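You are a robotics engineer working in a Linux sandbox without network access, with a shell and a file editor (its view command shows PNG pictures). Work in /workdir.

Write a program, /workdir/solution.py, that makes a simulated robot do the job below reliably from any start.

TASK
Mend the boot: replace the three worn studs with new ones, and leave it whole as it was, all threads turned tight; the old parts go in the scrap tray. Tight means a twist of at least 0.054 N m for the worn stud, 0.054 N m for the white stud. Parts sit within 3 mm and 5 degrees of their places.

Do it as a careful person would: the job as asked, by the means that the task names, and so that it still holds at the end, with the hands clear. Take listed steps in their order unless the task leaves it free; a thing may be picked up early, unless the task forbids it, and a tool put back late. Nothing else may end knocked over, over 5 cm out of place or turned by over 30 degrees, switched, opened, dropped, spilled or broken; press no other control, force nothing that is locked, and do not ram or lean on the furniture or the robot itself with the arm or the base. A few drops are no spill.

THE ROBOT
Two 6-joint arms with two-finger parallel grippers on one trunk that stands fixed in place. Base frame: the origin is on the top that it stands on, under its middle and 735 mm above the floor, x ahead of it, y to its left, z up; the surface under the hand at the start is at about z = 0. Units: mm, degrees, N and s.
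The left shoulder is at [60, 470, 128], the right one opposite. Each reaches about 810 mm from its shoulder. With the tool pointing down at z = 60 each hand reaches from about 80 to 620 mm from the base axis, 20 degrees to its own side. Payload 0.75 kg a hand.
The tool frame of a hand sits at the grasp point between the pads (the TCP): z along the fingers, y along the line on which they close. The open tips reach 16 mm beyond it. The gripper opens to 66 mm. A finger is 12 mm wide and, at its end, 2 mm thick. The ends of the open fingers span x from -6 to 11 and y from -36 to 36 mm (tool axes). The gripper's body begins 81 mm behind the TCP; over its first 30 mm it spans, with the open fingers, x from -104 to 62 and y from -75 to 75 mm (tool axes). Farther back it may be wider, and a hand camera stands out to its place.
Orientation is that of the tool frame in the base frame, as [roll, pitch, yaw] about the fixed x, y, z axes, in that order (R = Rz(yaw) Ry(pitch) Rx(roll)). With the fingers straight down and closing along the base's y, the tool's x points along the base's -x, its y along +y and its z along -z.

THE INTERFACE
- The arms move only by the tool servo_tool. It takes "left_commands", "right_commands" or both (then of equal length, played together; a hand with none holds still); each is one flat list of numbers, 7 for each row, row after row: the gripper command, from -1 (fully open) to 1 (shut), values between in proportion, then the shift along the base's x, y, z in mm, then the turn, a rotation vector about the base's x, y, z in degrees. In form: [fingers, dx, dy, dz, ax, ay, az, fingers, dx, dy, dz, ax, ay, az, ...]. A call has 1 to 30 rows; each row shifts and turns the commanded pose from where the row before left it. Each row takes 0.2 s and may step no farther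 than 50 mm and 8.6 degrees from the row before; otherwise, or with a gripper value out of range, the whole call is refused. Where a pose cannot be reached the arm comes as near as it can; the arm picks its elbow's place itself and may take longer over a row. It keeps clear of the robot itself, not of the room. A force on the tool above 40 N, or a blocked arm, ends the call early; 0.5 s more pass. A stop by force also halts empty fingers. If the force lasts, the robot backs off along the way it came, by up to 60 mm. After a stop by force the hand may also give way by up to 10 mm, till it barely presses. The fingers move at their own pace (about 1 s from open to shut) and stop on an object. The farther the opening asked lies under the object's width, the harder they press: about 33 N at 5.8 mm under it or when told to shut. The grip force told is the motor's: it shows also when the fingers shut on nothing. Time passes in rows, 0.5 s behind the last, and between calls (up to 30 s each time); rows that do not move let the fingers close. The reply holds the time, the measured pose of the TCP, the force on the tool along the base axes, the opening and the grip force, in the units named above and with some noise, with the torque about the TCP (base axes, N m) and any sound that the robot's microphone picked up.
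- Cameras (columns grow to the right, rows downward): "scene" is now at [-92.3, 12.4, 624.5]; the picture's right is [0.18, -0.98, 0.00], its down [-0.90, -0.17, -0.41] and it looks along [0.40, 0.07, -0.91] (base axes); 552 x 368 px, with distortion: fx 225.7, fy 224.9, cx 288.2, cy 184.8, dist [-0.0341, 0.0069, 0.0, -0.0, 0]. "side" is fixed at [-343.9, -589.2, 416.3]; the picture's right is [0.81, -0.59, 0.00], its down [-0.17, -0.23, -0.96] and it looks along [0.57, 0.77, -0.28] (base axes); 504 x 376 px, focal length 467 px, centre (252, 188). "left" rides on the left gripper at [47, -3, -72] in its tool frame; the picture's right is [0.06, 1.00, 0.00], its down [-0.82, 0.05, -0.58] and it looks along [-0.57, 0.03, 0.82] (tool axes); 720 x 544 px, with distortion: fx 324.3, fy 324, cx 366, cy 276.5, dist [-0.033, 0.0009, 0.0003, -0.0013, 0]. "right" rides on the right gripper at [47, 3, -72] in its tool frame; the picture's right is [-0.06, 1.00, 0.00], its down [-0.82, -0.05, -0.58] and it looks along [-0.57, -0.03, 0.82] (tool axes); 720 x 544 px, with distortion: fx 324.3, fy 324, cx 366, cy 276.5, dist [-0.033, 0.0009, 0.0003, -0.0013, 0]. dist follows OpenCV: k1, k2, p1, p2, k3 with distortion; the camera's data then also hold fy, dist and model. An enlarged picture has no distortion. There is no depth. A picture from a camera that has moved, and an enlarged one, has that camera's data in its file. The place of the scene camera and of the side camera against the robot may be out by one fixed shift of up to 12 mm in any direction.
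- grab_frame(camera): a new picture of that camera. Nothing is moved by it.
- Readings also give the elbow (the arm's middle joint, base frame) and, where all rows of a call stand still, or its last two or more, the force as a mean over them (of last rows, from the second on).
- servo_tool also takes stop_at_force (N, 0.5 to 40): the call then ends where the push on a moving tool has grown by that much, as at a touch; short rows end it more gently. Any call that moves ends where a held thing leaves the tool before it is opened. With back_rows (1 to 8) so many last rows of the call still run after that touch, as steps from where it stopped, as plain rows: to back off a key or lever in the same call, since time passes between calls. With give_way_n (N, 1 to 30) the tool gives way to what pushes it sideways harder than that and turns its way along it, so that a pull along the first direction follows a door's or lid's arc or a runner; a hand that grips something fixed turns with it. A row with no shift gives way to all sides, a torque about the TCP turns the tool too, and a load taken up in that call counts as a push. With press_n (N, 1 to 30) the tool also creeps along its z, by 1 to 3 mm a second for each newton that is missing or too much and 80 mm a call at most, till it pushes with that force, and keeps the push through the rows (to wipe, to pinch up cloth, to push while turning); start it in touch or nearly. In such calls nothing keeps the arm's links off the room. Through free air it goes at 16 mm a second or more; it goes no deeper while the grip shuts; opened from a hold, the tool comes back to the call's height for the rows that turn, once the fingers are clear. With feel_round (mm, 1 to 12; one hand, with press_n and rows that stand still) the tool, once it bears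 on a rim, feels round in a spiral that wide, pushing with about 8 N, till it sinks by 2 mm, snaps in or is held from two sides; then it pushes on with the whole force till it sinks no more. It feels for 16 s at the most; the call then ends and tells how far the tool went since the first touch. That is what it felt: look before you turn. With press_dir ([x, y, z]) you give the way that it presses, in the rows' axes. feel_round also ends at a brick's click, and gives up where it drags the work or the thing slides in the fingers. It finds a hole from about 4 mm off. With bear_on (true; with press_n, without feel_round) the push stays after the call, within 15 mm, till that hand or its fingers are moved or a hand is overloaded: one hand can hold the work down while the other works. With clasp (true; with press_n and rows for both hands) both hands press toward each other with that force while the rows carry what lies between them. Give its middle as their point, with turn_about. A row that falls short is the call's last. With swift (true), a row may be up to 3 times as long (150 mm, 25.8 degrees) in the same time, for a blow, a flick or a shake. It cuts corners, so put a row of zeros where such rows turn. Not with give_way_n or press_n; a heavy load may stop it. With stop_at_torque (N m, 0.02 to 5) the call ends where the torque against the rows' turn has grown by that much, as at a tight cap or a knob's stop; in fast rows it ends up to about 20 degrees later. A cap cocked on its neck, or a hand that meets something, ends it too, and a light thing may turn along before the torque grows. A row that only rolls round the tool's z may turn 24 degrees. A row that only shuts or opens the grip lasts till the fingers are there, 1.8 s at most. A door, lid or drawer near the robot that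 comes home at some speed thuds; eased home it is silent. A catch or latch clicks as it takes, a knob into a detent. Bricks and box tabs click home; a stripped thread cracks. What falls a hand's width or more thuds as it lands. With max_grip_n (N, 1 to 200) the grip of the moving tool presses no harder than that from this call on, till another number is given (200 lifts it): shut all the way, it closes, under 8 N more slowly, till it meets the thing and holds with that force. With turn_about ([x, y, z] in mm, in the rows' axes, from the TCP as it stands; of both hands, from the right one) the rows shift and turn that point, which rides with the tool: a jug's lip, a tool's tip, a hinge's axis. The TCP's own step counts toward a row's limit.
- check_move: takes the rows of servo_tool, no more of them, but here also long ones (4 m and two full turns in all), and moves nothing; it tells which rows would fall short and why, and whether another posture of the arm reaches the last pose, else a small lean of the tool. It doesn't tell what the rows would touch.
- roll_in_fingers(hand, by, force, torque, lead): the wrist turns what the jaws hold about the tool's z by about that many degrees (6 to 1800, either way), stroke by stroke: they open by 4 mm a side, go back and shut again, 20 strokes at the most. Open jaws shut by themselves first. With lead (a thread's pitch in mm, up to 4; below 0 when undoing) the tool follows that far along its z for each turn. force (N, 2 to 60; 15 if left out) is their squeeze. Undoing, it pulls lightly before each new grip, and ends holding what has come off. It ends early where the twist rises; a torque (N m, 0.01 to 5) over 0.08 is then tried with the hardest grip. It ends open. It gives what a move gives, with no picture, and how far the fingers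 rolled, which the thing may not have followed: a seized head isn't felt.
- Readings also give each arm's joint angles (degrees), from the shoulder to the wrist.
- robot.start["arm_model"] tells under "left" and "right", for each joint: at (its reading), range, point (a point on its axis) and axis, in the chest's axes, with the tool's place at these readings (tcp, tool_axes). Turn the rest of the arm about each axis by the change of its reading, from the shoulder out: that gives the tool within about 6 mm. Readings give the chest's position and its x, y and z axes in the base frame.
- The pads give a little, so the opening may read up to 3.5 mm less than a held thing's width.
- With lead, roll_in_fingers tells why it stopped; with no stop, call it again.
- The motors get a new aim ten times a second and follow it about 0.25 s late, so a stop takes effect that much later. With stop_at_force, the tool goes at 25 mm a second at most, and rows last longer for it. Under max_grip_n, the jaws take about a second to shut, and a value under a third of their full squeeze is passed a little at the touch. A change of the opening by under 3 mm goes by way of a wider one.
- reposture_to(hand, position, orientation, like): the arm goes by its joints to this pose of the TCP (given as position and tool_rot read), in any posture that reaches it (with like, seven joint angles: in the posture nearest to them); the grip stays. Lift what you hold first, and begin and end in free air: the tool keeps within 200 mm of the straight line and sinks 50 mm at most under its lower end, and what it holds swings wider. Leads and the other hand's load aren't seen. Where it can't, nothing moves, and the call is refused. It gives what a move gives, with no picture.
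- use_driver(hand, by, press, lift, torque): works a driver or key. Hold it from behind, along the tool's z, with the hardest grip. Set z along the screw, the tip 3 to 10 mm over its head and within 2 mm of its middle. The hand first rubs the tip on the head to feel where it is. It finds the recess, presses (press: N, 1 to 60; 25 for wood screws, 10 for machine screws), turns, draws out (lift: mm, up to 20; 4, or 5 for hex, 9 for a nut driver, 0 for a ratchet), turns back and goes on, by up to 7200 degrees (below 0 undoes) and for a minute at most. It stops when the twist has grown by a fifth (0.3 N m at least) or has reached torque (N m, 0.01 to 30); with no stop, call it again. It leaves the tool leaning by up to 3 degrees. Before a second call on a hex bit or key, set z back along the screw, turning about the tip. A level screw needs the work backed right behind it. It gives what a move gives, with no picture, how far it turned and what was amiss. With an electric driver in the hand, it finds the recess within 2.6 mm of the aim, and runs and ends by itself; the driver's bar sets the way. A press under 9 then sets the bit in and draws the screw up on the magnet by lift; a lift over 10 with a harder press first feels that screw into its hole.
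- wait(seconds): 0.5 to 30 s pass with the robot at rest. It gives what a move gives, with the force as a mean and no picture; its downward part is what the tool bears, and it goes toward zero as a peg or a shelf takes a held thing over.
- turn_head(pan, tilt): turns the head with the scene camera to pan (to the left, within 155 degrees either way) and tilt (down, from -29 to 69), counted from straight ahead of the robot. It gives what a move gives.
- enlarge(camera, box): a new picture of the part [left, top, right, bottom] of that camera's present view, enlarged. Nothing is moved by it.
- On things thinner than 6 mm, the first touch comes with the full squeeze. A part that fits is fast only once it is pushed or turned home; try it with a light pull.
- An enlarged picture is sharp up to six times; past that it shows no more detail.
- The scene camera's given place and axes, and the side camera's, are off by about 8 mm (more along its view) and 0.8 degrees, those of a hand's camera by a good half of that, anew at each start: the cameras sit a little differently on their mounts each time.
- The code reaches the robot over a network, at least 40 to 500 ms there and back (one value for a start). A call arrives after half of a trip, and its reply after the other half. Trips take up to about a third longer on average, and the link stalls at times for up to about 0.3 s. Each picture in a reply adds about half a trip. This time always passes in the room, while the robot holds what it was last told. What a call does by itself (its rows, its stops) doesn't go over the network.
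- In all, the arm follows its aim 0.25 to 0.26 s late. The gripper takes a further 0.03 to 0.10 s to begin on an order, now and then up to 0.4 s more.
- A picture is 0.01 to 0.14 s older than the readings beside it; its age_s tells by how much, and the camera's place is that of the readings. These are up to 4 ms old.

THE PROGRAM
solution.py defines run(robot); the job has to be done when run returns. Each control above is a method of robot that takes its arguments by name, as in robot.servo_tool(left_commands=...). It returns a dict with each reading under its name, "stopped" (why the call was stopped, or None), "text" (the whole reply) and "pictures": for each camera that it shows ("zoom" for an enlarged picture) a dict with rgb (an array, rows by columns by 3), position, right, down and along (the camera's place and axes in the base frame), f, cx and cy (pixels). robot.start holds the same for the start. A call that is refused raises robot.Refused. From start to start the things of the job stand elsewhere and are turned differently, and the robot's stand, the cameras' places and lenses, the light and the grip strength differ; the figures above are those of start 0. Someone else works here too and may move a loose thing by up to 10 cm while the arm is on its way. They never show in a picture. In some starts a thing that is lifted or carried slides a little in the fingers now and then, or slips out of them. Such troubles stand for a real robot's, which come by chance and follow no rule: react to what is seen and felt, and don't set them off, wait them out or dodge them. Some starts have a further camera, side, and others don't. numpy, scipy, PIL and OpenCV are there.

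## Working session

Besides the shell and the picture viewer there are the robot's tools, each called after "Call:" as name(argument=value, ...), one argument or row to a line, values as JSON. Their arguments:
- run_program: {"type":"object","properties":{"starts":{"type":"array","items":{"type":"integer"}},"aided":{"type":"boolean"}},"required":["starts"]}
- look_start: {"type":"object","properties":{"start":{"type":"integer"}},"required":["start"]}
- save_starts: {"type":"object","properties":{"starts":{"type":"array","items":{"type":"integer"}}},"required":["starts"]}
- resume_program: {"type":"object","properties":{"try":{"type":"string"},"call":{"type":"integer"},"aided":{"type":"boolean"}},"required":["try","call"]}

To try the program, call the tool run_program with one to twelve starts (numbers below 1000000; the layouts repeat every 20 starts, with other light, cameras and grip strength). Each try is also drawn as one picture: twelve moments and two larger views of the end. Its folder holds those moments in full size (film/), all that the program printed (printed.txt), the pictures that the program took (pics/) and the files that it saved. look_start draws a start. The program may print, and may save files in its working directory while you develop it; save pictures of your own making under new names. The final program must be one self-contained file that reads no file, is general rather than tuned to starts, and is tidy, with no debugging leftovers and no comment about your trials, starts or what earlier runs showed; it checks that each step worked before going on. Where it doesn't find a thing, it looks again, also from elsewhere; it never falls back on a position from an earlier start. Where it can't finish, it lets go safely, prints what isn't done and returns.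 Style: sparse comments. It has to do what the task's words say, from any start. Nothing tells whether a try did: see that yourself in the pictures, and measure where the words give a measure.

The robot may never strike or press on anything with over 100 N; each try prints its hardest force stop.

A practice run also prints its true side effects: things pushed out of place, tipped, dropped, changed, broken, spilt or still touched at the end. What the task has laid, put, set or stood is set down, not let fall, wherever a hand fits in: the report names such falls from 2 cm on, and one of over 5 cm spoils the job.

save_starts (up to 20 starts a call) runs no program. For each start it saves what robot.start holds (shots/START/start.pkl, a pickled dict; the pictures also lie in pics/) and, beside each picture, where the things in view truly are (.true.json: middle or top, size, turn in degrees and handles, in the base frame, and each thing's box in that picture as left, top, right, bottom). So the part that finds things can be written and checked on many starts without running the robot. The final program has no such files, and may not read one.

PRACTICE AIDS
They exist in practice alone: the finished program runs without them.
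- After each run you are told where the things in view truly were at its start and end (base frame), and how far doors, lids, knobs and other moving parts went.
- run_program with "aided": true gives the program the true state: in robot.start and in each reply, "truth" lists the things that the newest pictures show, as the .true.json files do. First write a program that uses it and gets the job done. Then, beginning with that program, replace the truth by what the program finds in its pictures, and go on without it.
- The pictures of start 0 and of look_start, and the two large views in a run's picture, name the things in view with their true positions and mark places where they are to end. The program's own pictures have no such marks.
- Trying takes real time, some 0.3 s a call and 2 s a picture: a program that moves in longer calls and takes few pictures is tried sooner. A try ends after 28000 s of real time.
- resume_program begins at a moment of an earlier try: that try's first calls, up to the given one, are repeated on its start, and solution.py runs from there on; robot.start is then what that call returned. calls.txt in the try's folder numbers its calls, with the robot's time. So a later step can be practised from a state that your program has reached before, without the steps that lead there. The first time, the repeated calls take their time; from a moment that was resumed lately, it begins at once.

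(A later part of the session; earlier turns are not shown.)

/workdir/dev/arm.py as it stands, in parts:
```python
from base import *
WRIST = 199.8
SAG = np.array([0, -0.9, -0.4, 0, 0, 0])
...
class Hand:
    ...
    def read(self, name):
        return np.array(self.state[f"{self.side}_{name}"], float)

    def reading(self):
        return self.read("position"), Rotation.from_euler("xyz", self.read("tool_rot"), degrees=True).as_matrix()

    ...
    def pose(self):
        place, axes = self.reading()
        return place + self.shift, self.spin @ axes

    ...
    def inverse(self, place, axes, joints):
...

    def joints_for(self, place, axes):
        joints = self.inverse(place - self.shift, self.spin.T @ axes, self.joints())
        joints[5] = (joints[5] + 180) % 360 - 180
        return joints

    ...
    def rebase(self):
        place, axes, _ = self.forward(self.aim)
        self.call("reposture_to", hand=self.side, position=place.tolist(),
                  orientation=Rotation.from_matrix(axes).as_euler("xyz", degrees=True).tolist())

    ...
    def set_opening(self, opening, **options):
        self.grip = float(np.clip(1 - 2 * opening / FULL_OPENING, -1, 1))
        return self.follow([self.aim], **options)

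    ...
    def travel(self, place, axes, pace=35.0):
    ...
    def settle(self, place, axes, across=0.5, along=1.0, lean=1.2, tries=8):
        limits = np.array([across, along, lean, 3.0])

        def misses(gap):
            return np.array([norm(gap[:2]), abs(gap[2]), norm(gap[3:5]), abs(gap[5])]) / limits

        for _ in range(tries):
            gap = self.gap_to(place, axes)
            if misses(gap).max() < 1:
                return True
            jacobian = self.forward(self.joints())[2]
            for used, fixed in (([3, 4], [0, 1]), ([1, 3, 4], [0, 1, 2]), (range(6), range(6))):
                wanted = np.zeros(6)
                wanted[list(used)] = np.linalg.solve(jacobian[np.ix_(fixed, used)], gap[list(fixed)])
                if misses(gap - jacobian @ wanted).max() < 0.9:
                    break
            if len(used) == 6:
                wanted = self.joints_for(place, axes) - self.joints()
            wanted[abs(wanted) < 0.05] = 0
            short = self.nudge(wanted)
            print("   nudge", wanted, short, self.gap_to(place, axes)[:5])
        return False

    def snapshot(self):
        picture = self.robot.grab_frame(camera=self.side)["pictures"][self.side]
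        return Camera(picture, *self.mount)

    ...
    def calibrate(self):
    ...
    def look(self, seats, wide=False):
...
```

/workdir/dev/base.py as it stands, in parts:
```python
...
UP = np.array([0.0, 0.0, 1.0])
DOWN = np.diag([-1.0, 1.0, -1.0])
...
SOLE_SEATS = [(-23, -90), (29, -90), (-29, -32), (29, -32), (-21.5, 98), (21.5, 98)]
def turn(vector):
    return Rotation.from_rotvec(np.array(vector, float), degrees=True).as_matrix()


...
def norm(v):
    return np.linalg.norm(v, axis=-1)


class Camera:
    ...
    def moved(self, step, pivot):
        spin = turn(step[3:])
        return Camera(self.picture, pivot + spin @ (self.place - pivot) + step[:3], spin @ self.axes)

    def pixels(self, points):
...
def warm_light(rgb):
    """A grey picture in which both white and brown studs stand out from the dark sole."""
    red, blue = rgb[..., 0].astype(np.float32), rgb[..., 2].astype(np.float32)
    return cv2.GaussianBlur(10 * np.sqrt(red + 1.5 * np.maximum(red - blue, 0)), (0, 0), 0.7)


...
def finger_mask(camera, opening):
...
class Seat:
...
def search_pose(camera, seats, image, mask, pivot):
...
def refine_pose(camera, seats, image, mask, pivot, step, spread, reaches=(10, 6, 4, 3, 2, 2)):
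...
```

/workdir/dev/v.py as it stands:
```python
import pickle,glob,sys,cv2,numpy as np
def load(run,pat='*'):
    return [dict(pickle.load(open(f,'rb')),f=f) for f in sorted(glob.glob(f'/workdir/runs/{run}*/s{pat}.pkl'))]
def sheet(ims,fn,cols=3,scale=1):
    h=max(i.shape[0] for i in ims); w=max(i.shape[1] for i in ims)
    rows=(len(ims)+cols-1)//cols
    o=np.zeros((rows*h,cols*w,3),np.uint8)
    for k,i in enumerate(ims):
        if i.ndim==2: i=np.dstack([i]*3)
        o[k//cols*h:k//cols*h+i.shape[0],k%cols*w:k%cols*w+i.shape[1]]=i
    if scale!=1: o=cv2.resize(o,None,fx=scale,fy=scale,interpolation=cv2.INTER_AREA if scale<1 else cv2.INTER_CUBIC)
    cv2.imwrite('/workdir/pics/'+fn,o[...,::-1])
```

Call:
resume_program(
  try="015_start1",
  call=183,
  aided=true,
)

```text
start 1: the program crashed; ended at 333 s after 26 calls; force stops 0; side effects: none; picture: runs/016_start1/film.png
truly, at the start (base frame, mm): white stud middle [197.0, -161.0, 31.0], turned -90.0 degrees; white stud middle [236.0, -48.0, 140.0], turned -90.0 degrees; white stud middle [178.0, 10.0, 140.0], turned -90.0 degrees; white stud middle [197.0, -208.0, 31.0], turned -90.0 degrees; white stud middle [197.0, -255.0, 31.0], turned -90.0 degrees; white stud middle [228.0, 140.0, 140.0], turned -90.0 degrees; worn stud middle [184.0, -48.0, 137.0], turned -90.0 degrees; worn stud middle [236.0, 10.0, 137.0], turned -90.0 degrees; worn stud middle [185.0, 140.0, 137.0], turned -90.0 degrees; scrap tray top [207.0, 287.0, 12.0], turned -87.0 degrees; boot stand middle [207.0, 42.0, 71.0], turned -90.0 degrees; stud block middle [197.0, -208.0, 16.0], turned -90.0 degrees; stud leaflet middle [483.0, 66.0, 133.0], turned -80.0 degrees; red work board middle [207.0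, 42.0, 4.0], turned -90.0 degrees; scrap tray middle [207.0, 287.0, 19.0], turned -87.0 degrees
truly, at the end (base frame, mm): white stud middle [197.0, -161.0, 31.0], turned -90.0 degrees; white stud middle [236.0, -47.0, 140.0], turned -90.0 degrees; white stud middle [178.0, 11.0, 140.0], turned -90.0 degrees; white stud middle [197.0, -208.0, 31.0], turned -90.0 degrees; white stud middle [197.0, -255.0, 31.0], turned -90.0 degrees; white stud middle [228.0, 141.0, 140.0], turned -90.0 degrees; worn stud middle [184.0, -47.0, 137.0], turned -90.0 degrees; worn stud middle [236.0, 11.0, 138.0], turned 116.0 degrees; worn stud middle [185.0, 141.0, 137.0], turned -90.0 degrees; scrap tray top [207.0, 287.0, 12.0], turned -87.0 degrees; boot stand middle [207.0, 43.0, 71.0], turned -90.0 degrees; red work board middle [207.0, 42.0, 4.0], turned -90.0 degrees; stud leaflet middle [483.0, 66.0, 133.0], turned -80.0 degrees; stud block middle [197.0, -208.0, 16.0], turned -90.0 degrees; scrap tray middle [207.0, 287.0, 19.0], turned -87.0 degrees
0 
pace 10 lim 0.06 -83.7 0.0 -0.12 15.4 [235.78   9.95 153.5 ] -60.0 290.7 stopped in row 20 (left hand): the torque grew by the amount asked; the commanded pose is now the measured one
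  hold -83.7 0.0 -0.06 15.4 [235.78  10.05 153.5 ] -60.0 291.9 
back 100.5 -0.48 -0.06 15.4 [235.88   9.55 154.6 ] 125.0 295.6 
pace 10 lim 0.1 -93.5 0.0 -0.02 15.4 [235.48   9.85 154.2 ] -67.0 300.6 stopped in row 21 (left hand): the torque grew by the amount asked; the commanded pose is now the measured one
  hold -93.4 -0.15 0.02 15.4 [235.58   9.75 154.2 ] -67.0 301.9 
back 99.9 0.14 -0.02 15.4 [236.48   9.95 155.6 ] 124.0 305.5 
pace 5 lim 0.06 -83.3 0.0 -0.12 15.4 [235.48   9.85 155.3 ] -59.0 312.2 stopped in row 27 (left hand): the torque grew by the amount asked; the commanded pose is now the measured one
  hold -83.2 -0.06 -0.11 15.4 [235.48   9.85 155.3 ] -59.0 313.4 
back 100.4 -0.4 -0.02 15.4 [236.28   9.85 156.9 ] 124.0 317.2 
pace 5 lim 0.1 -93.8 0.0 -0.02 15.4 [235.88  10.15 156.5 ] -67.0 324.1 stopped in row 29 (left hand): the torque grew by the amount asked; the commanded pose is now the measured one
  hold -93.5 -0.3 -0.01 15.4 [235.88  10.15 156.6 ] -67.0 325.3 
back 100.2 -0.2 -0.01 13.4 [236.28   9.75 160.6 ] 123.0 329.0 
pace 20 lim 0.1 75.4 0.0 0.0 0.0 [236.58  10.05 164.5 ] 116.0 330.2 stopped in row 3 (left hand): the held thing left the tool; the commanded pose is now the measured one
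  hold 75.5 -0.11 -0.03 0.0 [236.18   9.55 164.6 ] 116.0 331.4 
Traceback (most recent call last):
  File "solution.py", line 12, in run
    L.set_opening(27); L.follow([L.aim-[0,6,0,0,0,0]]*3)
                       ~~~~~~~~^^^^^^^^^^^^^^^^^^^^^^^^^
  File "/workdir/dev/arm.py", line 75, in follow
    self.call("servo_tool", **{f"{self.side}_commands": rows}, **options)
    ~~~~~~~~~^^^^^^^^^^^^^^^^^^^^^^^^^^^^^^^^^^^^^^^^^^^^^^^^^^^^^^^^^^^^
  File "/workdir/dev/arm.py", line 62, in call
    self.state = getattr(self.robot, control)(**arguments)
                 ~~~~~~~~~~~~~~~~~~~~~~~~~~~~^^^^^^^^^^^^^
Refused: row 1 steps farther than a row can; nothing moved
```

```bash
cd /workdir && d=$(ls -d runs/* | tail -1); echo $d; cat $d/printed.txt | cut -c1-260| head -12; ls $d/pics $d/film
```

```text
runs/016_start1
start -24.2 -0.33 0.01 15.4 [236.18  10.05 153.  ] 2.0 270.8 
back 99.8 0.22 -0.04 15.4 [236.18  10.35 153.3 ] 125.0 273.9 
pace 20 lim 0.06 -88.4 0.0 -0.14 15.4 [236.08  10.35 152.9 ] -63.0 278.1 stopped in row 11 (left hand): the torque grew by the amount asked; the commanded pose is now the measured one
  hold -88.2 -0.15 -0.07 15.4 [235.98  10.35 153.  ] -63.0 279.3 
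back 100.6 -0.56 -0.07 15.4 [235.78   9.85 154.1 ] 125.0 283.0 
pace 10 lim 0.06 -83.7 0.0 -0.12 15.4 [235.78   9.95 153.5 ] -60.0 290.7 stopped in row 20 (left hand): the torque grew by the amount asked; the commanded pose is now the measured one
  hold -83.7 0.0 -0.06 15.4 [235.78  10.05 153.5 ] -60.0 291.9 
back 100.5 -0.48 -0.06 15.4 [235.88   9.55 154.6 ] 125.0 295.6 
pace 10 lim 0.1 -93.5 0.0 -0.02 15.4 [235.48   9.85 154.2 ] -67.0 300.6 stopped in row 21 (left hand): the torque grew by the amount asked; the commanded pose is now the measured one
  hold -93.4 -0.15 0.02 15.4 [235.58   9.75 154.2 ] -67.0 301.9 
back 99.9 0.14 -0.02 15.4 [236.48   9.95 155.6 ] 124.0 305.5 
pace 5 lim 0.06 -83.3 0.0 -0.12 15.4 [235.48   9.85 155.3 ] -59.0 312.2 stopped in row 27 (left hand): the torque grew by the amount asked; the commanded pose is now the measured one
runs/016_start1/film:
00_206s.png
01_220s.png
02_233s.png
03_233s.png
04_246s.png
05_259s.png
06_273s.png
07_291s.png
08_312s.png
09_312s.png
10_329s.png
11_333s.pngls: cannot access 'runs/016_start1/pics': No such file or directory
```

```bash
cd /workdir && python3 -c "
import sys,glob; sys.path.insert(0,'dev')
from v import *
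fs=sorted(glob.glob('runs/016_start1/film/*.png'))
ims=[cv2.imread(fs[k])[...,::-1] for k in (0,6,9,11)]; print([i.shape for i in ims])
sheet(ims,'a.png',2,1)
"
```

```text
[(400, 640, 3), (400, 640, 3), (400, 640, 3), (400, 640, 3)]
```

View /workdir/pics/a.png

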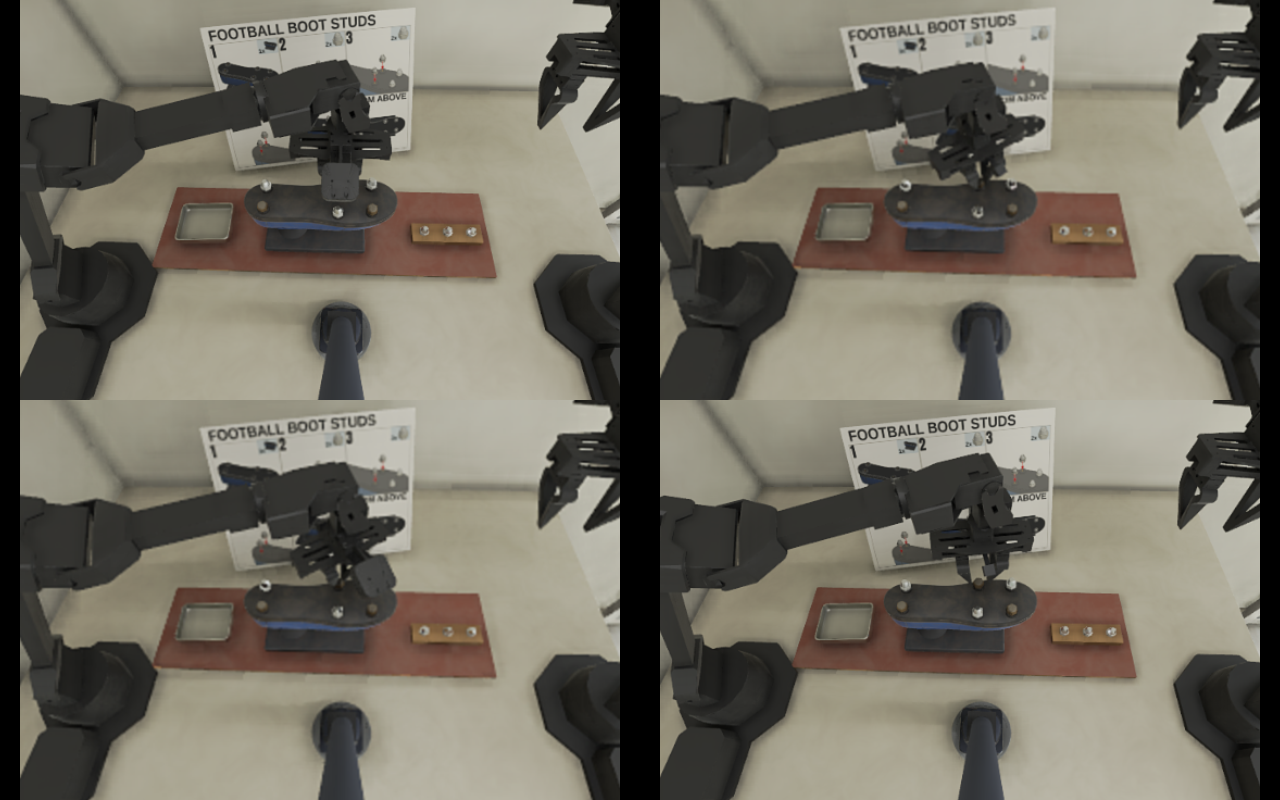

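```bash
cd /workdir && python3 - <<'E'
s=open('dev/arm.py').read()
s=s.replace("WRIST = 199.8","WRIST, SPAN = 199.8, 599.0")
s=s.replace('''    def joints_for(self, place, axes):
        joints = self.inverse(place - self.shift, self.spin.T @ axes, self.joints())
''','''    def overreach(self, place, axes):
        """The turn by which the tool has to lean for the arm to reach this pose."""
        out = place - self.shift - self.points[1]
        along = self.spin.T @ axes[:, 2]
        allowed = np.arccos(np.clip((out @ out + WRIST ** 2 - SPAN ** 2) / (2 * norm(out) * WRIST), -1, 1))
        axis = self.spin @ np.cross(along, out)
        return axis / norm(axis) * np.degrees(max(0, np.arccos(along @ out / norm(out)) - allowed))

    def joints_for(self, place, axes):
        axes = turn(self.overreach(place, axes)) @ axes
        joints = self.inverse(place - self.shift, self.spin.T @ axes, self.joints())
''')
s=s.replace("print(\"   nudge\"","0 and print(\"   nudge\"")
open('dev/arm.py','w').write(s)
E
cat > solution.py <<'E'
import sys; sys.path.insert(0,'/workdir/dev')
from arm import *; from dbg import *
def run(robot):
    T=robot.start['truth']; D=dict(truth=T,arm_model=robot.start['arm_model'])
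    b,k,t=[np.array([x['centre'] for x in T if x['name']==n and 'centre' in x][0]) for n in('boot stand','stud block','scrap tray')]
    seats=[Seat((b[0]+x,b[1]+y,134),kk,0) for (x,y),kk in zip(SOLE_SEATS,['worn','new','new','worn','worn','new'])]
    L,R=Hand(robot,'left'),Hand(robot,'right')
    def shot(name,h):
        c=h.snapshot(); D[name]=dict(pic=c.picture,mount=h.mount,pose=h.pose(),reading=h.reading(),w=h.read('grip_width'),shift=h.shift,spin=h.spin); return c
    for h,sg in((L,1),(R,-1)):
        h.rebase(); h.travel(np.array([300,440*sg,260.]),DOWN); shot('cal0'+h.side,h)
        h.travel(np.array([300,440*sg,160.]),turn([0,-15,0])@DOWN); shot('cal1'+h.side,h); h.calibrate()
        h.travel(np.array([300,440*sg,260.]),DOWN)
    r=robot.turn_head(pan=0,tilt=62); D['scene']=r['pictures']['scene'] if 'scene' in r.get('pictures',{}) else robot.grab_frame(camera='scene')['pictures']['scene']
    print(list(r.get('pictures',{})))
    L.travel(np.array([b[0]+20,b[1]+50,260]),DOWN); shot('bootleft',L); L.look(seats,True)
    L.travel(np.array([t[0]+10,t[1],220]),DOWN); shot('tray',L)
    L.travel(np.array([300,440,260.]),DOWN)
    R.travel(np.array([b[0]+20,b[1]-70,260]),DOWN); shot('bootright',R); R.look(seats,True)
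    R.travel(np.array([k[0]+20,k[1],220]),DOWN); R.travel(np.array([k[0]+10,k[1],130]),DOWN); shot('block',R)
    R.set_opening(30)
    for n,dy,z,yaw in (('b1',0,75,0),('b2',0,60,60),('b3',47,95,-60)):
        R.travel(R.pose()[0]*[1,1,0]+UP*100,turn([0,0,yaw])@DOWN); R.travel(np.array([k[0],k[1]+dy,z]),turn([0,0,yaw])@DOWN); shot(n,R)
    pickle.dump(D,open('d.pkl','wb'))
E
```

```text
(no output)
```

Call:
run_program(
  starts=[0,7,9,15,16,22,31,43],
  aided=true,
)

```text
start 0: the program ran to its end; ended at 49 s after 39 calls; force stops 0; side effects: none; picture: runs/017_start0/film.png
truly, at the start (base frame, mm): white stud middle [147.0, -161.0, 31.0], turned -90.0 degrees; white stud middle [186.0, -48.0, 140.0], turned -90.0 degrees; white stud middle [128.0, 10.0, 140.0], turned -90.0 degrees; white stud middle [147.0, -208.0, 31.0], turned -90.0 degrees; white stud middle [147.0, -255.0, 31.0], turned -90.0 degrees; white stud middle [178.0, 140.0, 140.0], turned -90.0 degrees; worn stud middle [134.0, -48.0, 137.0], turned -90.0 degrees; worn stud middle [186.0, 10.0, 137.0], turned -90.0 degrees; worn stud middle [135.0, 140.0, 137.0], turned -90.0 degrees; scrap tray top [157.0, 287.0, 12.0], turned -87.0 degrees; boot stand middle [157.0, 42.0, 71.0], turned -90.0 degrees; stud leaflet middle [419.0, -56.0, 133.0], turned -99.0 degrees; stud block middle [147.0, -208.0, 16.0], turned -90.0 degrees; red work board middle [157.0, 42.0, 4.0], turned -90.0 degrees; scrap tray middle [157.0, 287.0, 19.0], turned -87.0 degrees
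truly, at the end (base frame, mm): white stud middle [147.0, -161.0, 31.0], turned -90.0 degrees; white stud middle [186.0, -48.0, 140.0], turned -90.0 degrees; white stud middle [128.0, 10.0, 140.0], turned -90.0 degrees; white stud middle [147.0, -208.0, 31.0], turned -90.0 degrees; white stud middle [147.0, -255.0, 31.0], turned -90.0 degrees; white stud middle [178.0, 140.0, 140.0], turned -90.0 degrees; worn stud middle [134.0, -48.0, 137.0], turned -90.0 degrees; worn stud middle [186.0, 10.0, 137.0], turned -90.0 degrees; worn stud middle [135.0, 140.0, 137.0], turned -90.0 degrees; scrap tray top [157.0, 287.0, 12.0], turned -87.0 degrees; stud block middle [147.0, -208.0, 16.0], turned -90.0 degrees; boot stand middle [157.0, 42.0, 71.0], turned -90.0 degrees; red work board middle [157.0, 42.0, 4.0], turned -90.0 degrees; stud leaflet middle [419.0, -56.0, 133.0], turned -99.0 degrees; scrap tray middle [157.0, 287.0, 19.0], turned -87.0 degrees
mount [ 5.69 -1.17 -1.25  0.21 -0.01 -0.24] 1.0
mount [-2.3  -0.91  2.94 -0.   -0.04  0.07] 1.0
[]
look left [-1.66 -6.32  2.37 -1.8   0.26 -0.39] 236 270 offset [-1.66 -6.32  2.37] [-1.8   0.26 -0.39]
look right [ 4.98 -5.34  0.11 -1.99 -0.65  2.72] 246 271 offset [ 4.98 -5.34  0.11] [-1.99 -0.65  2.72]

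start 7: the program ran to its end; ended at 60 s after 39 calls; force stops 0; side effects: none; picture: runs/017_start7/film.png
truly, at the start (base frame, mm): white stud middle [247.0, -161.0, 31.0], turned -90.0 degrees; white stud middle [286.0, -48.0, 140.0], turned -90.0 degrees; white stud middle [228.0, 10.0, 140.0], turned -90.0 degrees; white stud middle [247.0, -208.0, 31.0], turned -90.0 degrees; white stud middle [247.0, -255.0, 31.0], turned -90.0 degrees; white stud middle [278.0, 140.0, 140.0], turned -90.0 degrees; worn stud middle [234.0, -48.0, 137.0], turned -90.0 degrees; worn stud middle [286.0, 10.0, 137.0], turned -90.0 degrees; worn stud middle [235.0, 140.0, 137.0], turned -90.0 degrees; scrap tray top [384.0, 110.0, 9.0], turned -76.0 degrees; boot stand middle [257.0, 42.0, 71.0], turned -90.0 degrees; stud block middle [247.0, -208.0, 16.0], turned -90.0 degrees; red work board middle [257.0, 42.0, 4.0], turned -90.0 degrees; scrap tray middle [385.0, 110.0, 16.0], turned -76.0 degrees; stud leaflet middle [567.0, 112.0, 133.0], turned -93.0 degrees
truly, at the end (base frame, mm): white stud middle [247.0, -161.0, 31.0], turned -90.0 degrees; white stud middle [286.0, -48.0, 140.0], turned -90.0 degrees; white stud middle [228.0, 10.0, 140.0], turned -90.0 degrees; white stud middle [247.0, -208.0, 31.0], turned -90.0 degrees; white stud middle [247.0, -255.0, 31.0], turned -90.0 degrees; white stud middle [278.0, 140.0, 140.0], turned -90.0 degrees; worn stud middle [234.0, -48.0, 137.0], turned -90.0 degrees; worn stud middle [286.0, 10.0, 137.0], turned -90.0 degrees; worn stud middle [235.0, 140.0, 137.0], turned -90.0 degrees; scrap tray top [384.0, 110.0, 9.0], turned -76.0 degrees; stud block middle [247.0, -208.0, 16.0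], turned -90.0 degrees; boot stand middle [257.0, 42.0, 71.0], turned -90.0 degrees; red work board middle [257.0, 42.0, 4.0], turned -90.0 degrees; scrap tray middle [385.0, 110.0, 16.0], turned -76.0 degrees; stud leaflet middle [567.0, 112.0, 133.0], turned -93.0 degrees
mount [ 2.44  2.42 -1.94 -0.12 -0.06  0.13] 1.0
mount [ 2.78 -1.87  3.78  0.21  0.   -0.24] 1.0
[]
look left [ 1.58  4.69  3.19 -0.69  2.69 -2.07] 228 265 offset [1.58 4.69 3.19] [-0.69  2.69 -2.07]
look right [-1.37  1.88  0.88 -0.39 -1.89 -0.19] 242 279 offset [-1.37  1.88  0.88] [-0.39 -1.89 -0.19]

start 9: the program ran to its end; ended at 48 s after 39 calls; force stops 0; side effects: none; picture: runs/017_start9/film.png
truly, at the start (base frame, mm): white stud middle [297.0, -161.0, 31.0], turned -90.0 degrees; white stud middle [336.0, -48.0, 140.0], turned -90.0 degrees; white stud middle [278.0, 10.0, 140.0], turned -90.0 degrees; white stud middle [297.0, -208.0, 31.0], turned -90.0 degrees; white stud middle [297.0, -255.0, 31.0], turned -90.0 degrees; white stud middle [328.0, 140.0, 140.0], turned -90.0 degrees; worn stud middle [284.0, -48.0, 137.0], turned -90.0 degrees; worn stud middle [336.0, 10.0, 137.0], turned -90.0 degrees; worn stud middle [285.0, 140.0, 137.0], turned -90.0 degrees; scrap tray top [307.0, 287.0, 12.0], turned -87.0 degrees; boot stand middle [307.0, 42.0, 71.0], turned -90.0 degrees; stud block middle [297.0, -208.0, 16.0], turned -90.0 degrees; red work board middle [307.0, 42.0, 4.0], turned -90.0 degrees; scrap tray middle [307.0, 287.0, 19.0], turned -87.0 degrees; stud leaflet middle [587.0, 139.0, 133.0], turned -101.0 degrees
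truly, at the end (base frame, mm): white stud middle [297.0, -161.0, 31.0], turned -90.0 degrees; white stud middle [336.0, -48.0, 140.0], turned -90.0 degrees; white stud middle [278.0, 10.0, 140.0], turned -90.0 degrees; white stud middle [297.0, -208.0, 31.0], turned -90.0 degrees; white stud middle [297.0, -255.0, 31.0], turned -90.0 degrees; white stud middle [328.0, 140.0, 140.0], turned -90.0 degrees; worn stud middle [284.0, -48.0, 137.0], turned -90.0 degrees; worn stud middle [336.0, 10.0, 137.0], turned -90.0 degrees; worn stud middle [285.0, 140.0, 137.0], turned -90.0 degrees; scrap tray top [307.0, 287.0, 12.0], turned -87.0 degrees; stud block middle [297.0, -208.0, 16.0], turned -90.0 degrees; boot stand middle [307.0, 42.0, 71.0], turned -90.0 degrees; red work board middle [307.0, 42.0, 4.0], turned -90.0 degrees; scrap tray middle [307.0, 287.0, 19.0], turned -87.0 degrees; stud leaflet middle [587.0, 139.0, 133.0], turned -101.0 degrees
mount [ 1.33  3.21  1.22 -0.04  0.05 -0.01] 0.9895833333333334
mount [ 1.42 -0.35  0.27  0.05 -0.02  0.04] 1.0
[]
look left [ 4.67  1.04  2.16  2.99 -1.95  2.06] 217 264 offset [4.67 1.04 2.16] [ 2.99 -1.95  2.06]
look right [-1.13  3.88  0.31 -0.56 -2.65 -3.62] 225 255 offset [-1.13  3.88  0.31] [-0.56 -2.65 -3.62]

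start 15: the program ran to its end; ended at 50 s after 39 calls; force stops 0; side effects: none; picture: runs/017_start15/film.png
truly, at the start (base frame, mm): white stud middle [197.0, -161.0, 31.0], turned -90.0 degrees; white stud middle [236.0, -48.0, 140.0], turned -90.0 degrees; white stud middle [178.0, 10.0, 140.0], turned -90.0 degrees; white stud middle [197.0, -208.0, 31.0], turned -90.0 degrees; white stud middle [197.0, -255.0, 31.0], turned -90.0 degrees; white stud middle [228.0, 140.0, 140.0], turned -90.0 degrees; worn stud middle [184.0, -48.0, 137.0], turned -90.0 degrees; worn stud middle [236.0, 10.0, 137.0], turned -90.0 degrees; worn stud middle [185.0, 140.0, 137.0], turned -90.0 degrees; scrap tray top [223.0, 236.0, 12.0], turned 178.0 degrees; boot stand middle [207.0, 42.0, 71.0], turned -90.0 degrees; scrap tray middle [223.0, 236.0, 19.0], turned 178.0 degrees; stud block middle [197.0, -208.0, 16.0], turned -90.0 degrees; red work board middle [207.0, 42.0, 4.0], turned -90.0 degrees; stud leaflet middle [493.0, 32.0, 133.0], turned -83.0 degrees
truly, at the end (base frame, mm): white stud middle [197.0, -161.0, 31.0], turned -90.0 degrees; white stud middle [236.0, -48.0, 140.0], turned -90.0 degrees; white stud middle [178.0, 10.0, 140.0], turned -90.0 degrees; white stud middle [197.0, -208.0, 31.0], turned -90.0 degrees; white stud middle [197.0, -255.0, 31.0], turned -90.0 degrees; white stud middle [228.0, 140.0, 140.0], turned -90.0 degrees; worn stud middle [184.0, -48.0, 137.0], turned -90.0 degrees; worn stud middle [236.0, 10.0, 137.0], turned -90.0 degrees; worn stud middle [185.0, 140.0, 137.0], turned -90.0 degrees; scrap tray top [223.0, 236.0, 12.0], turned 178.0 degrees; stud block middle [197.0, -208.0,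 16.0], turned -90.0 degrees; boot stand middle [207.0, 42.0, 71.0], turned -90.0 degrees; red work board middle [207.0, 42.0, 4.0], turned -90.0 degrees; scrap tray middle [223.0, 236.0, 19.0], turned 178.0 degrees; stud leaflet middle [493.0, 32.0, 133.0], turned -83.0 degrees
mount [ 1.31 -0.58 -4.77  0.08 -0.01 -0.09] 1.0
mount [ 0.91  2.64  1.96  0.1  -0.03 -0.07] 1.0
[]
look left [ 2.7  -1.29 -0.46  0.15 -0.24 -0.54] 247 281 offset [ 2.7  -1.29 -0.46] [ 0.15 -0.24 -0.54]
look right [-4.28  1.77  4.28  2.24  0.77  1.54] 257 274 offset [-4.28  1.77  4.28] [2.24 0.77 1.54]

start 16: the program ran to its end; ended at 44 s after 39 calls; force stops 0; side effects: none; picture: runs/017_start16/film.png
truly, at the start (base frame, mm): white stud middle [297.0, -211.0, 31.0], turned -90.0 degrees; white stud middle [336.0, -98.0, 140.0], turned -90.0 degrees; white stud middle [278.0, -40.0, 140.0], turned -90.0 degrees; white stud middle [297.0, -258.0, 31.0], turned -90.0 degrees; white stud middle [297.0, -305.0, 31.0], turned -90.0 degrees; white stud middle [328.0, 90.0, 140.0], turned -90.0 degrees; worn stud middle [284.0, -98.0, 137.0], turned -90.0 degrees; worn stud middle [336.0, -40.0, 137.0], turned -90.0 degrees; worn stud middle [285.0, 90.0, 137.0], turned -90.0 degrees; scrap tray top [307.0, 237.0, 12.0], turned -87.0 degrees; boot stand middle [307.0, -8.0, 71.0], turned -90.0 degrees; stud block middle [297.0, -258.0, 16.0], turned -90.0 degrees; red work board middle [307.0, -8.0, 4.0], turned -90.0 degrees; scrap tray middle [307.0, 237.0, 19.0], turned -87.0 degrees; stud leaflet middle [572.0, 80.0, 133.0], turned -91.0 degrees
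truly, at the end (base frame, mm): white stud middle [297.0, -211.0, 31.0], turned -90.0 degrees; white stud middle [336.0, -98.0, 140.0], turned -90.0 degrees; white stud middle [278.0, -40.0, 140.0], turned -90.0 degrees; white stud middle [297.0, -258.0, 31.0], turned -90.0 degrees; white stud middle [297.0, -305.0, 31.0], turned -90.0 degrees; white stud middle [328.0, 90.0, 140.0], turned -90.0 degrees; worn stud middle [284.0, -98.0, 137.0], turned -90.0 degrees; worn stud middle [336.0, -40.0, 137.0], turned -90.0 degrees; worn stud middle [285.0, 90.0, 137.0], turned -90.0 degrees; scrap tray top [307.0, 237.0, 12.0], turned -87.0 degrees; stud block middle [297.0, -258.0, 16.0], turned -90.0 degrees; boot stand middle [307.0, -8.0, 71.0], turned -90.0 degrees; red work board middle [307.0, -8.0, 4.0], turned -90.0 degrees; scrap tray middle [307.0, 237.0, 19.0], turned -87.0 degrees; stud leaflet middle [572.0, 80.0, 133.0], turned -91.0 degrees
mount [-0.72  4.18  4.59 -0.1   0.01  0.02] 0.9895833333333334
mount [ 2.06  1.87  2.3   0.06  0.04 -0.  ] 1.0
[]
look left [-2.89 -5.64 -0.64 -2.05  1.   -1.75] 233 277 offset [-2.89 -5.64 -0.64] [-2.05  1.   -1.75]
look right [ 1.59 -1.23  0.05 -2.36 -0.95  4.24] 235 272 offset [ 1.59 -1.23  0.05] [-2.36 -0.95  4.24]

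start 22: the program ran to its end; ended at 44 s after 39 calls; force stops 0; side effects: none; picture: runs/017_start22/film.png
truly, at the start (base frame, mm): white stud middle [247.0, -161.0, 31.0], turned -90.0 degrees; white stud middle [286.0, -48.0, 140.0], turned -90.0 degrees; white stud middle [228.0, 10.0, 140.0], turned -90.0 degrees; white stud middle [247.0, -208.0, 31.0], turned -90.0 degrees; white stud middle [247.0, -255.0, 31.0], turned -90.0 degrees; white stud middle [278.0, 140.0, 140.0], turned -90.0 degrees; worn stud middle [234.0, -48.0, 137.0], turned -90.0 degrees; worn stud middle [286.0, 10.0, 137.0], turned -90.0 degrees; worn stud middle [235.0, 140.0, 137.0], turned -90.0 degrees; scrap tray top [257.0, 287.0, 12.0], turned -87.0 degrees; boot stand middle [257.0, 42.0, 71.0], turned -90.0 degrees; stud block middle [247.0, -208.0, 16.0], turned -90.0 degrees; red work board middle [257.0, 42.0, 4.0], turned -90.0 degrees; stud leaflet middle [534.0, -20.0, 133.0], turned -80.0 degrees; scrap tray middle [257.0, 287.0, 19.0], turned -87.0 degrees
truly, at the end (base frame, mm): white stud middle [247.0, -161.0, 31.0], turned -90.0 degrees; white stud middle [286.0, -48.0, 140.0], turned -90.0 degrees; white stud middle [228.0, 10.0, 140.0], turned -90.0 degrees; white stud middle [247.0, -208.0, 31.0], turned -90.0 degrees; white stud middle [247.0, -255.0, 31.0], turned -90.0 degrees; white stud middle [278.0, 140.0, 140.0], turned -90.0 degrees; worn stud middle [234.0, -48.0, 137.0], turned -90.0 degrees; worn stud middle [286.0, 10.0, 137.0], turned -90.0 degrees; worn stud middle [235.0, 140.0, 137.0], turned -90.0 degrees; scrap tray top [257.0, 287.0, 12.0], turned -87.0 degrees; stud block middle [247.0, -208.0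, 16.0], turned -90.0 degrees; boot stand middle [257.0, 42.0, 71.0], turned -90.0 degrees; red work board middle [257.0, 42.0, 4.0], turned -90.0 degrees; scrap tray middle [257.0, 287.0, 19.0], turned -87.0 degrees; stud leaflet middle [534.0, -20.0, 133.0], turned -80.0 degrees
mount [ 2.98 -0.35 -1.34  0.06  0.01 -0.1 ] 1.0
mount [ 2.23  1.3  -1.24 -0.04 -0.    0.13] 1.0
[]
look left [ 5.64  5.85  0.38  2.02  0.86 -0.93] 246 289 offset [5.64 5.85 0.38] [ 2.02  0.86 -0.93]
look right [ 5.77 -1.93 -1.33 -3.42 -2.96  1.79] 217 245 offset [ 5.77 -1.93 -1.33] [-3.42 -2.96  1.79]

start 31: the program ran to its end; ended at 48 s after 39 calls; force stops 0; side effects: none; picture: runs/017_start31/film.png
truly, at the start (base frame, mm): white stud middle [147.0, -211.0, 31.0], turned -90.0 degrees; white stud middle [186.0, -98.0, 140.0], turned -90.0 degrees; white stud middle [128.0, -40.0, 140.0], turned -90.0 degrees; white stud middle [147.0, -258.0, 31.0], turned -90.0 degrees; white stud middle [147.0, -305.0, 31.0], turned -90.0 degrees; white stud middle [178.0, 90.0, 140.0], turned -90.0 degrees; worn stud middle [134.0, -98.0, 137.0], turned -90.0 degrees; worn stud middle [186.0, -40.0, 137.0], turned -90.0 degrees; worn stud middle [135.0, 90.0, 137.0], turned -90.0 degrees; scrap tray top [157.0, 237.0, 12.0], turned -87.0 degrees; stud block middle [147.0, -258.0, 16.0], turned -90.0 degrees; stud leaflet middle [483.0, -68.0, 133.0], turned -93.0 degrees; boot stand middle [157.0, -8.0, 71.0], turned -90.0 degrees; red work board middle [157.0, -8.0, 4.0], turned -90.0 degrees; scrap tray middle [157.0, 237.0, 19.0], turned -87.0 degrees
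truly, at the end (base frame, mm): white stud middle [147.0, -211.0, 31.0], turned -90.0 degrees; white stud middle [186.0, -98.0, 140.0], turned -90.0 degrees; white stud middle [128.0, -40.0, 140.0], turned -90.0 degrees; white stud middle [147.0, -258.0, 31.0], turned -90.0 degrees; white stud middle [147.0, -305.0, 31.0], turned -90.0 degrees; white stud middle [178.0, 90.0, 140.0], turned -90.0 degrees; worn stud middle [134.0, -98.0, 137.0], turned -90.0 degrees; worn stud middle [186.0, -40.0, 137.0], turned -90.0 degrees; worn stud middle [135.0, 90.0, 137.0], turned -90.0 degrees; scrap tray top [157.0, 237.0, 12.0], turned -87.0 degrees; stud block middle [147.0, -258.0, 16.0], turned -90.0 degrees; scrap tray middle [157.0, 237.0, 19.0], turned -87.0 degrees; boot stand middle [157.0, -8.0, 71.0], turned -90.0 degrees; red work board middle [157.0, -8.0, 4.0], turned -90.0 degrees; stud leaflet middle [483.0, -68.0, 133.0], turned -93.0 degrees
mount [ 7.23  3.62 -3.61 -0.01  0.03 -0.04] 1.0
mount [-1.98  2.95 11.27  0.04 -0.04 -0.02] 1.0
[]
look left [-2.93  1.46  3.58 -1.81  4.16  0.88] 221 258 offset [-2.93  1.46  3.58] [-1.81  4.16  0.88]
look right [-5.48  8.56 -1.27  1.77 -1.78  2.84] 271 301 offset [-5.48  8.56 -1.27] [ 1.77 -1.78  2.84]

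start 43: the program ran to its end; ended at 47 s after 39 calls; force stops 0; side effects: none; picture: runs/017_start43/film.png
truly, at the start (base frame, mm): white stud middle [197.0, -161.0, 31.0], turned -90.0 degrees; white stud middle [236.0, -48.0, 140.0], turned -90.0 degrees; white stud middle [178.0, 10.0, 140.0], turned -90.0 degrees; white stud middle [197.0, -208.0, 31.0], turned -90.0 degrees; white stud middle [197.0, -255.0, 31.0], turned -90.0 degrees; white stud middle [228.0, 140.0, 140.0], turned -90.0 degrees; worn stud middle [184.0, -48.0, 137.0], turned -90.0 degrees; worn stud middle [236.0, 10.0, 137.0], turned -90.0 degrees; worn stud middle [185.0, 140.0, 137.0], turned -90.0 degrees; scrap tray top [207.0, 287.0, 12.0], turned -87.0 degrees; boot stand middle [207.0, 42.0, 71.0], turned -90.0 degrees; stud block middle [197.0, -208.0, 16.0], turned -90.0 degrees; stud leaflet middle [470.0, 39.0, 133.0], turned -97.0 degrees; red work board middle [207.0, 42.0, 4.0], turned -90.0 degrees; scrap tray middle [207.0, 287.0, 19.0], turned -87.0 degrees
truly, at the end (base frame, mm): white stud middle [197.0, -161.0, 31.0], turned -90.0 degrees; white stud middle [236.0, -48.0, 140.0], turned -90.0 degrees; white stud middle [178.0, 10.0, 140.0], turned -90.0 degrees; white stud middle [197.0, -208.0, 31.0], turned -90.0 degrees; white stud middle [197.0, -255.0, 31.0], turned -90.0 degrees; white stud middle [228.0, 140.0, 140.0], turned -90.0 degrees; worn stud middle [184.0, -48.0, 137.0], turned -90.0 degrees; worn stud middle [236.0, 10.0, 137.0], turned -90.0 degrees; worn stud middle [185.0, 140.0, 137.0], turned -90.0 degrees; scrap tray top [207.0, 287.0, 12.0], turned -87.0 degrees; stud block middle [197.0, -208.0,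 16.0], turned -90.0 degrees; boot stand middle [207.0, 42.0, 71.0], turned -90.0 degrees; red work board middle [207.0, 42.0, 4.0], turned -90.0 degrees; scrap tray middle [207.0, 287.0, 19.0], turned -87.0 degrees; stud leaflet middle [470.0, 39.0, 133.0], turned -97.0 degrees
mount [ 1.34  3.13  2.95 -0.01 -0.03 -0.11] 0.9895833333333334
mount [-1.39  3.98 -4.9  -0.04 -0.07  0.11] 1.0
[]
look left [ 2.12 -3.93  0.72  0.11 -1.41  5.01] 211 249 offset [ 2.12 -3.93  0.72] [ 0.11 -1.41  5.01]
look right [ 4.65 -1.59  1.53 -0.91 -1.88  0.29] 252 272 offset [ 4.65 -1.59  1.53] [-0.91 -1.88  0.29]
```

```bash
cd /workdir && cat > dev/data.py <<'E'
import pickle,glob,sys; sys.path.insert(0,'/workdir/dev')
from v import *
np.set_printoptions(precision=2,suppress=True,linewidth=200)
DS={int(f.split('start')[1].split('/')[0]):pickle.load(open(f,'rb')) for f in sorted(glob.glob('/workdir/runs/017*/d.pkl'))}
def true(T,n): 
    x=[x for x in T if x['name']==n and 'centre' in x][0]; return np.array(x['centre']),x['yaw']
E
python3 -c "
import sys; sys.path.insert(0,'dev')
from data import *
sheet([DS[k]['scene']['rgb'] for k in (0,7,15,16,31,43)],'a.png',3,0.9)
sheet([DS[k][n]['pic']['rgb'] for k,n in ((7,'tray'),(15,'tray'),(31,'tray'),(0,'block'),(0,'b1'),(16,'b2'),(31,'b3'),(43,'b2'),(9,'b3'))],'b.png',3,0.7)
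"
```

```text
(no output)
```

View /workdir/pics/a.png

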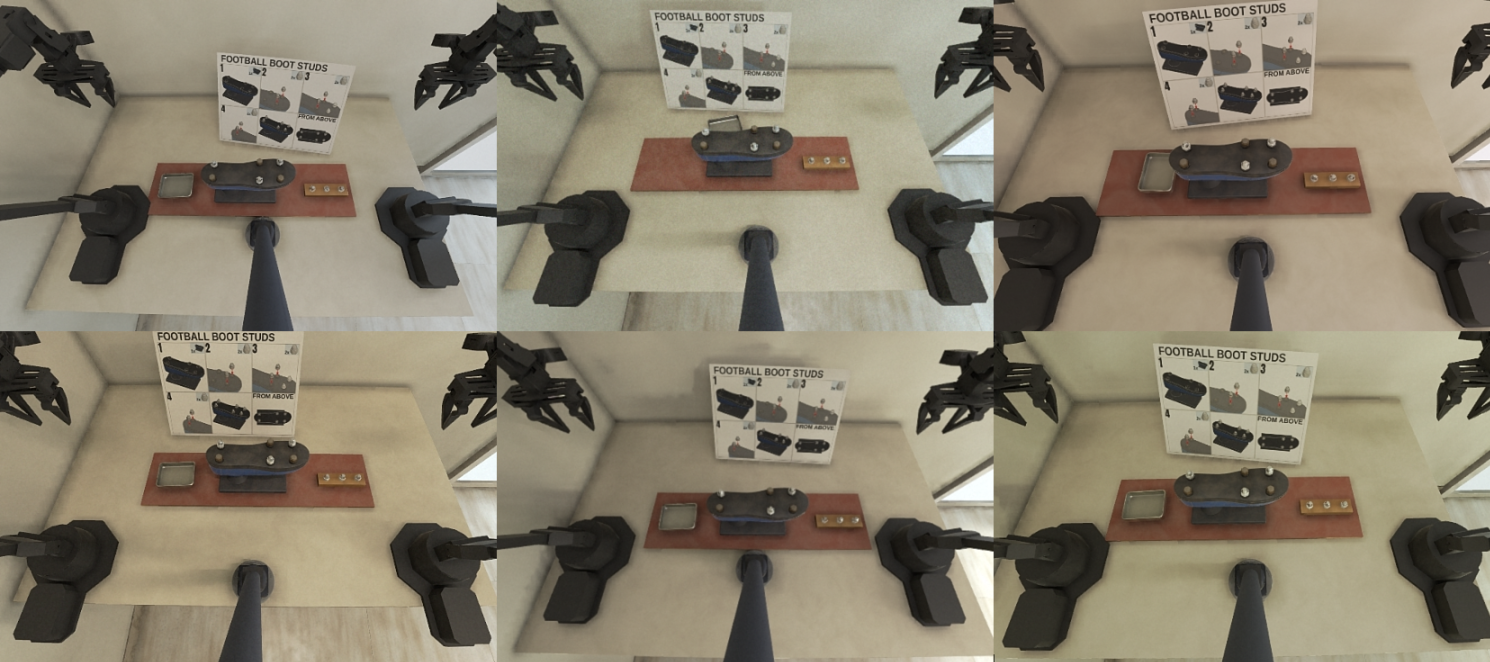

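View /workdir/pics/b.png

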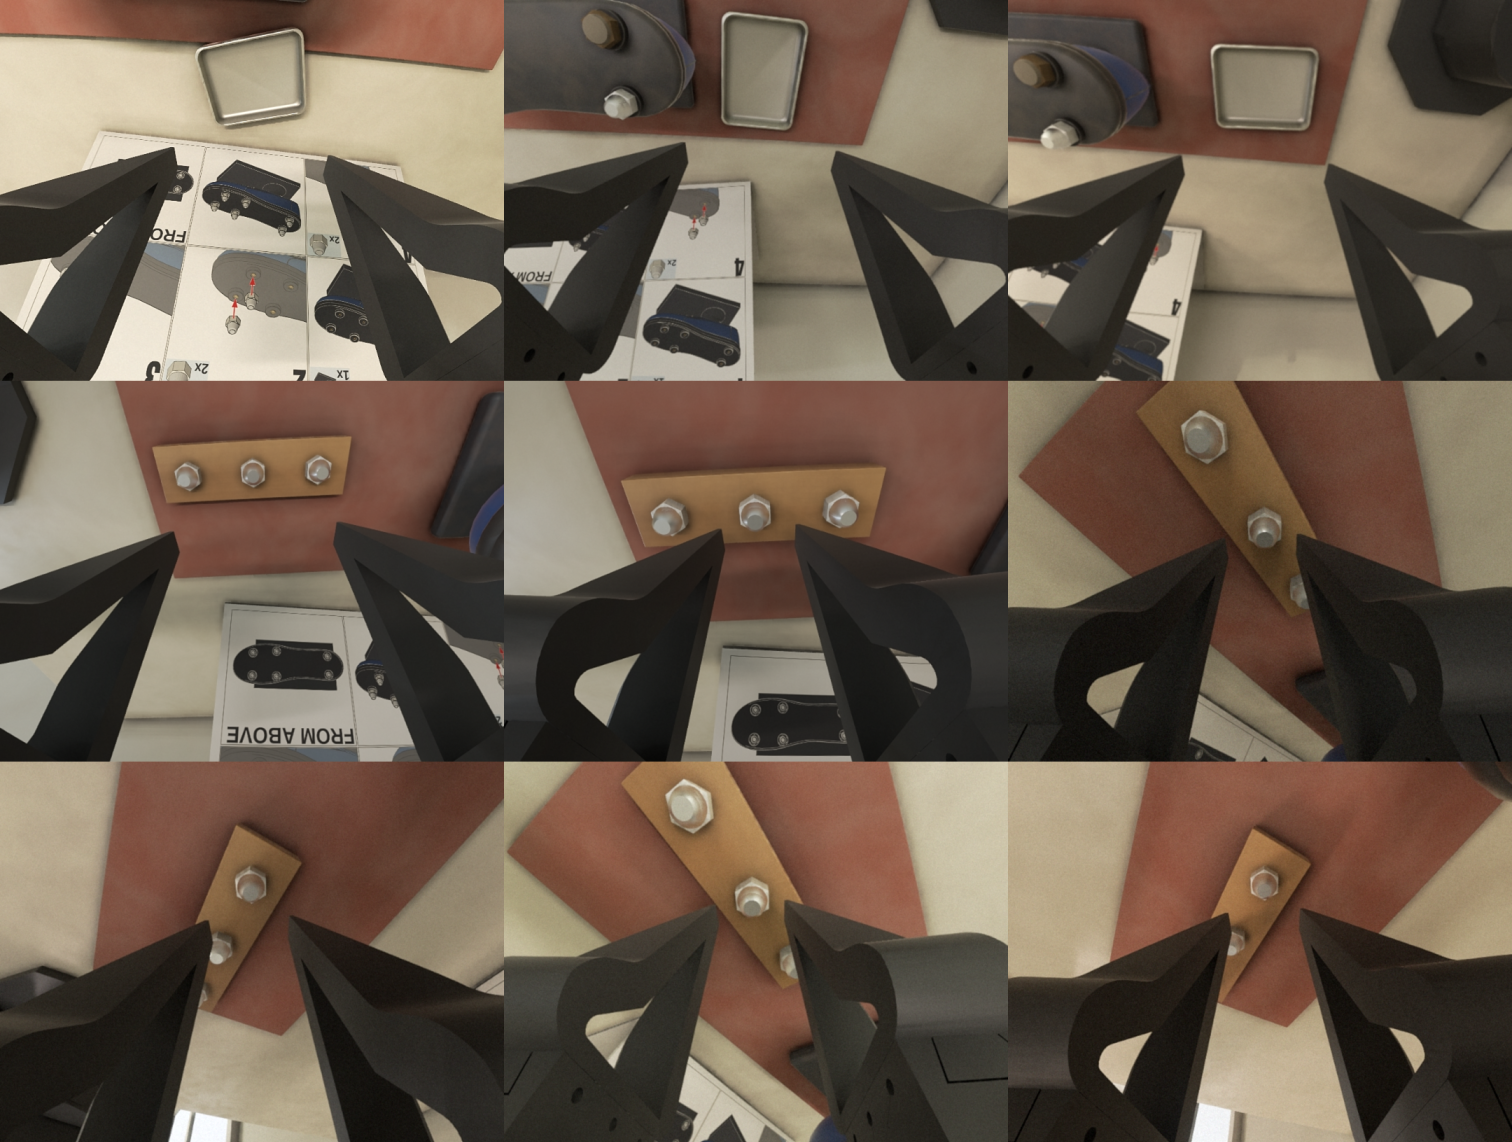

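```bash
cd /workdir && python3 -c "
import sys; sys.path.insert(0,'dev')
from data import *
from base import *
ims=[]
for k,n,x,y in ((0,'b1',330,110),(16,'b2',230,60),(43,'b2',210,40)):
    c=DS[k][n]['pic']['rgb'][y:y+170,x:x+230]; f=cv2.GaussianBlur(c.astype(np.float32),(0,0),.7)+4
    ims+=[c,np.uint8(np.clip(f[...,2]*1.4,0,255)),np.uint8(np.clip(220-np.log(f[...,1]/f[...,2])*250,0,255)),np.uint8(np.clip(250-np.log(f[...,0]/f[...,2])*200,0,255))]
sheet(ims,'a.png',4,1.6)
# sole outline
o=[]
for k in (15,22):
  d=DS[k]; b,_=true(d['truth'],'boot stand'); e=d['bootleft']
  p,R=e['pose']; cam=Camera(e['pic'],p+R@e['mount'][0],R@e['mount'][1])
  seats=[Seat((b[0]+x,b[1]+y,134),kk,0) for (x,y),kk in zip(SOLE_SEATS,['worn','new','new','worn','worn','new'])]
  im=warm_light(e['pic']['rgb']); m=finger_mask(Camera(e['pic'],*e['mount']),66)
  st=search_pose(cam,seats,im,m,p); st=refine_pose(cam,seats,im,m,p,st,np.array([10,10,10,4,4,4.]))[0]; cam=cam.moved(st,p)
  X,Y=np.meshgrid(np.arange(-60,60,.4),np.arange(-150,150,.4),indexing='ij')
  uv=cam.pixels(np.dstack([X+b[0],Y+b[1],X*0+129])).astype(np.float32); t=cv2.remap(e['pic']['rgb'],uv[...,0],uv[...,1],1)
  t[::50]=t[::50]//2+100; t[:,::50]=t[:,::50]//2+100; o.append(t)
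sheet(o,'b.png',2)
"
```

```text
(no output)
```

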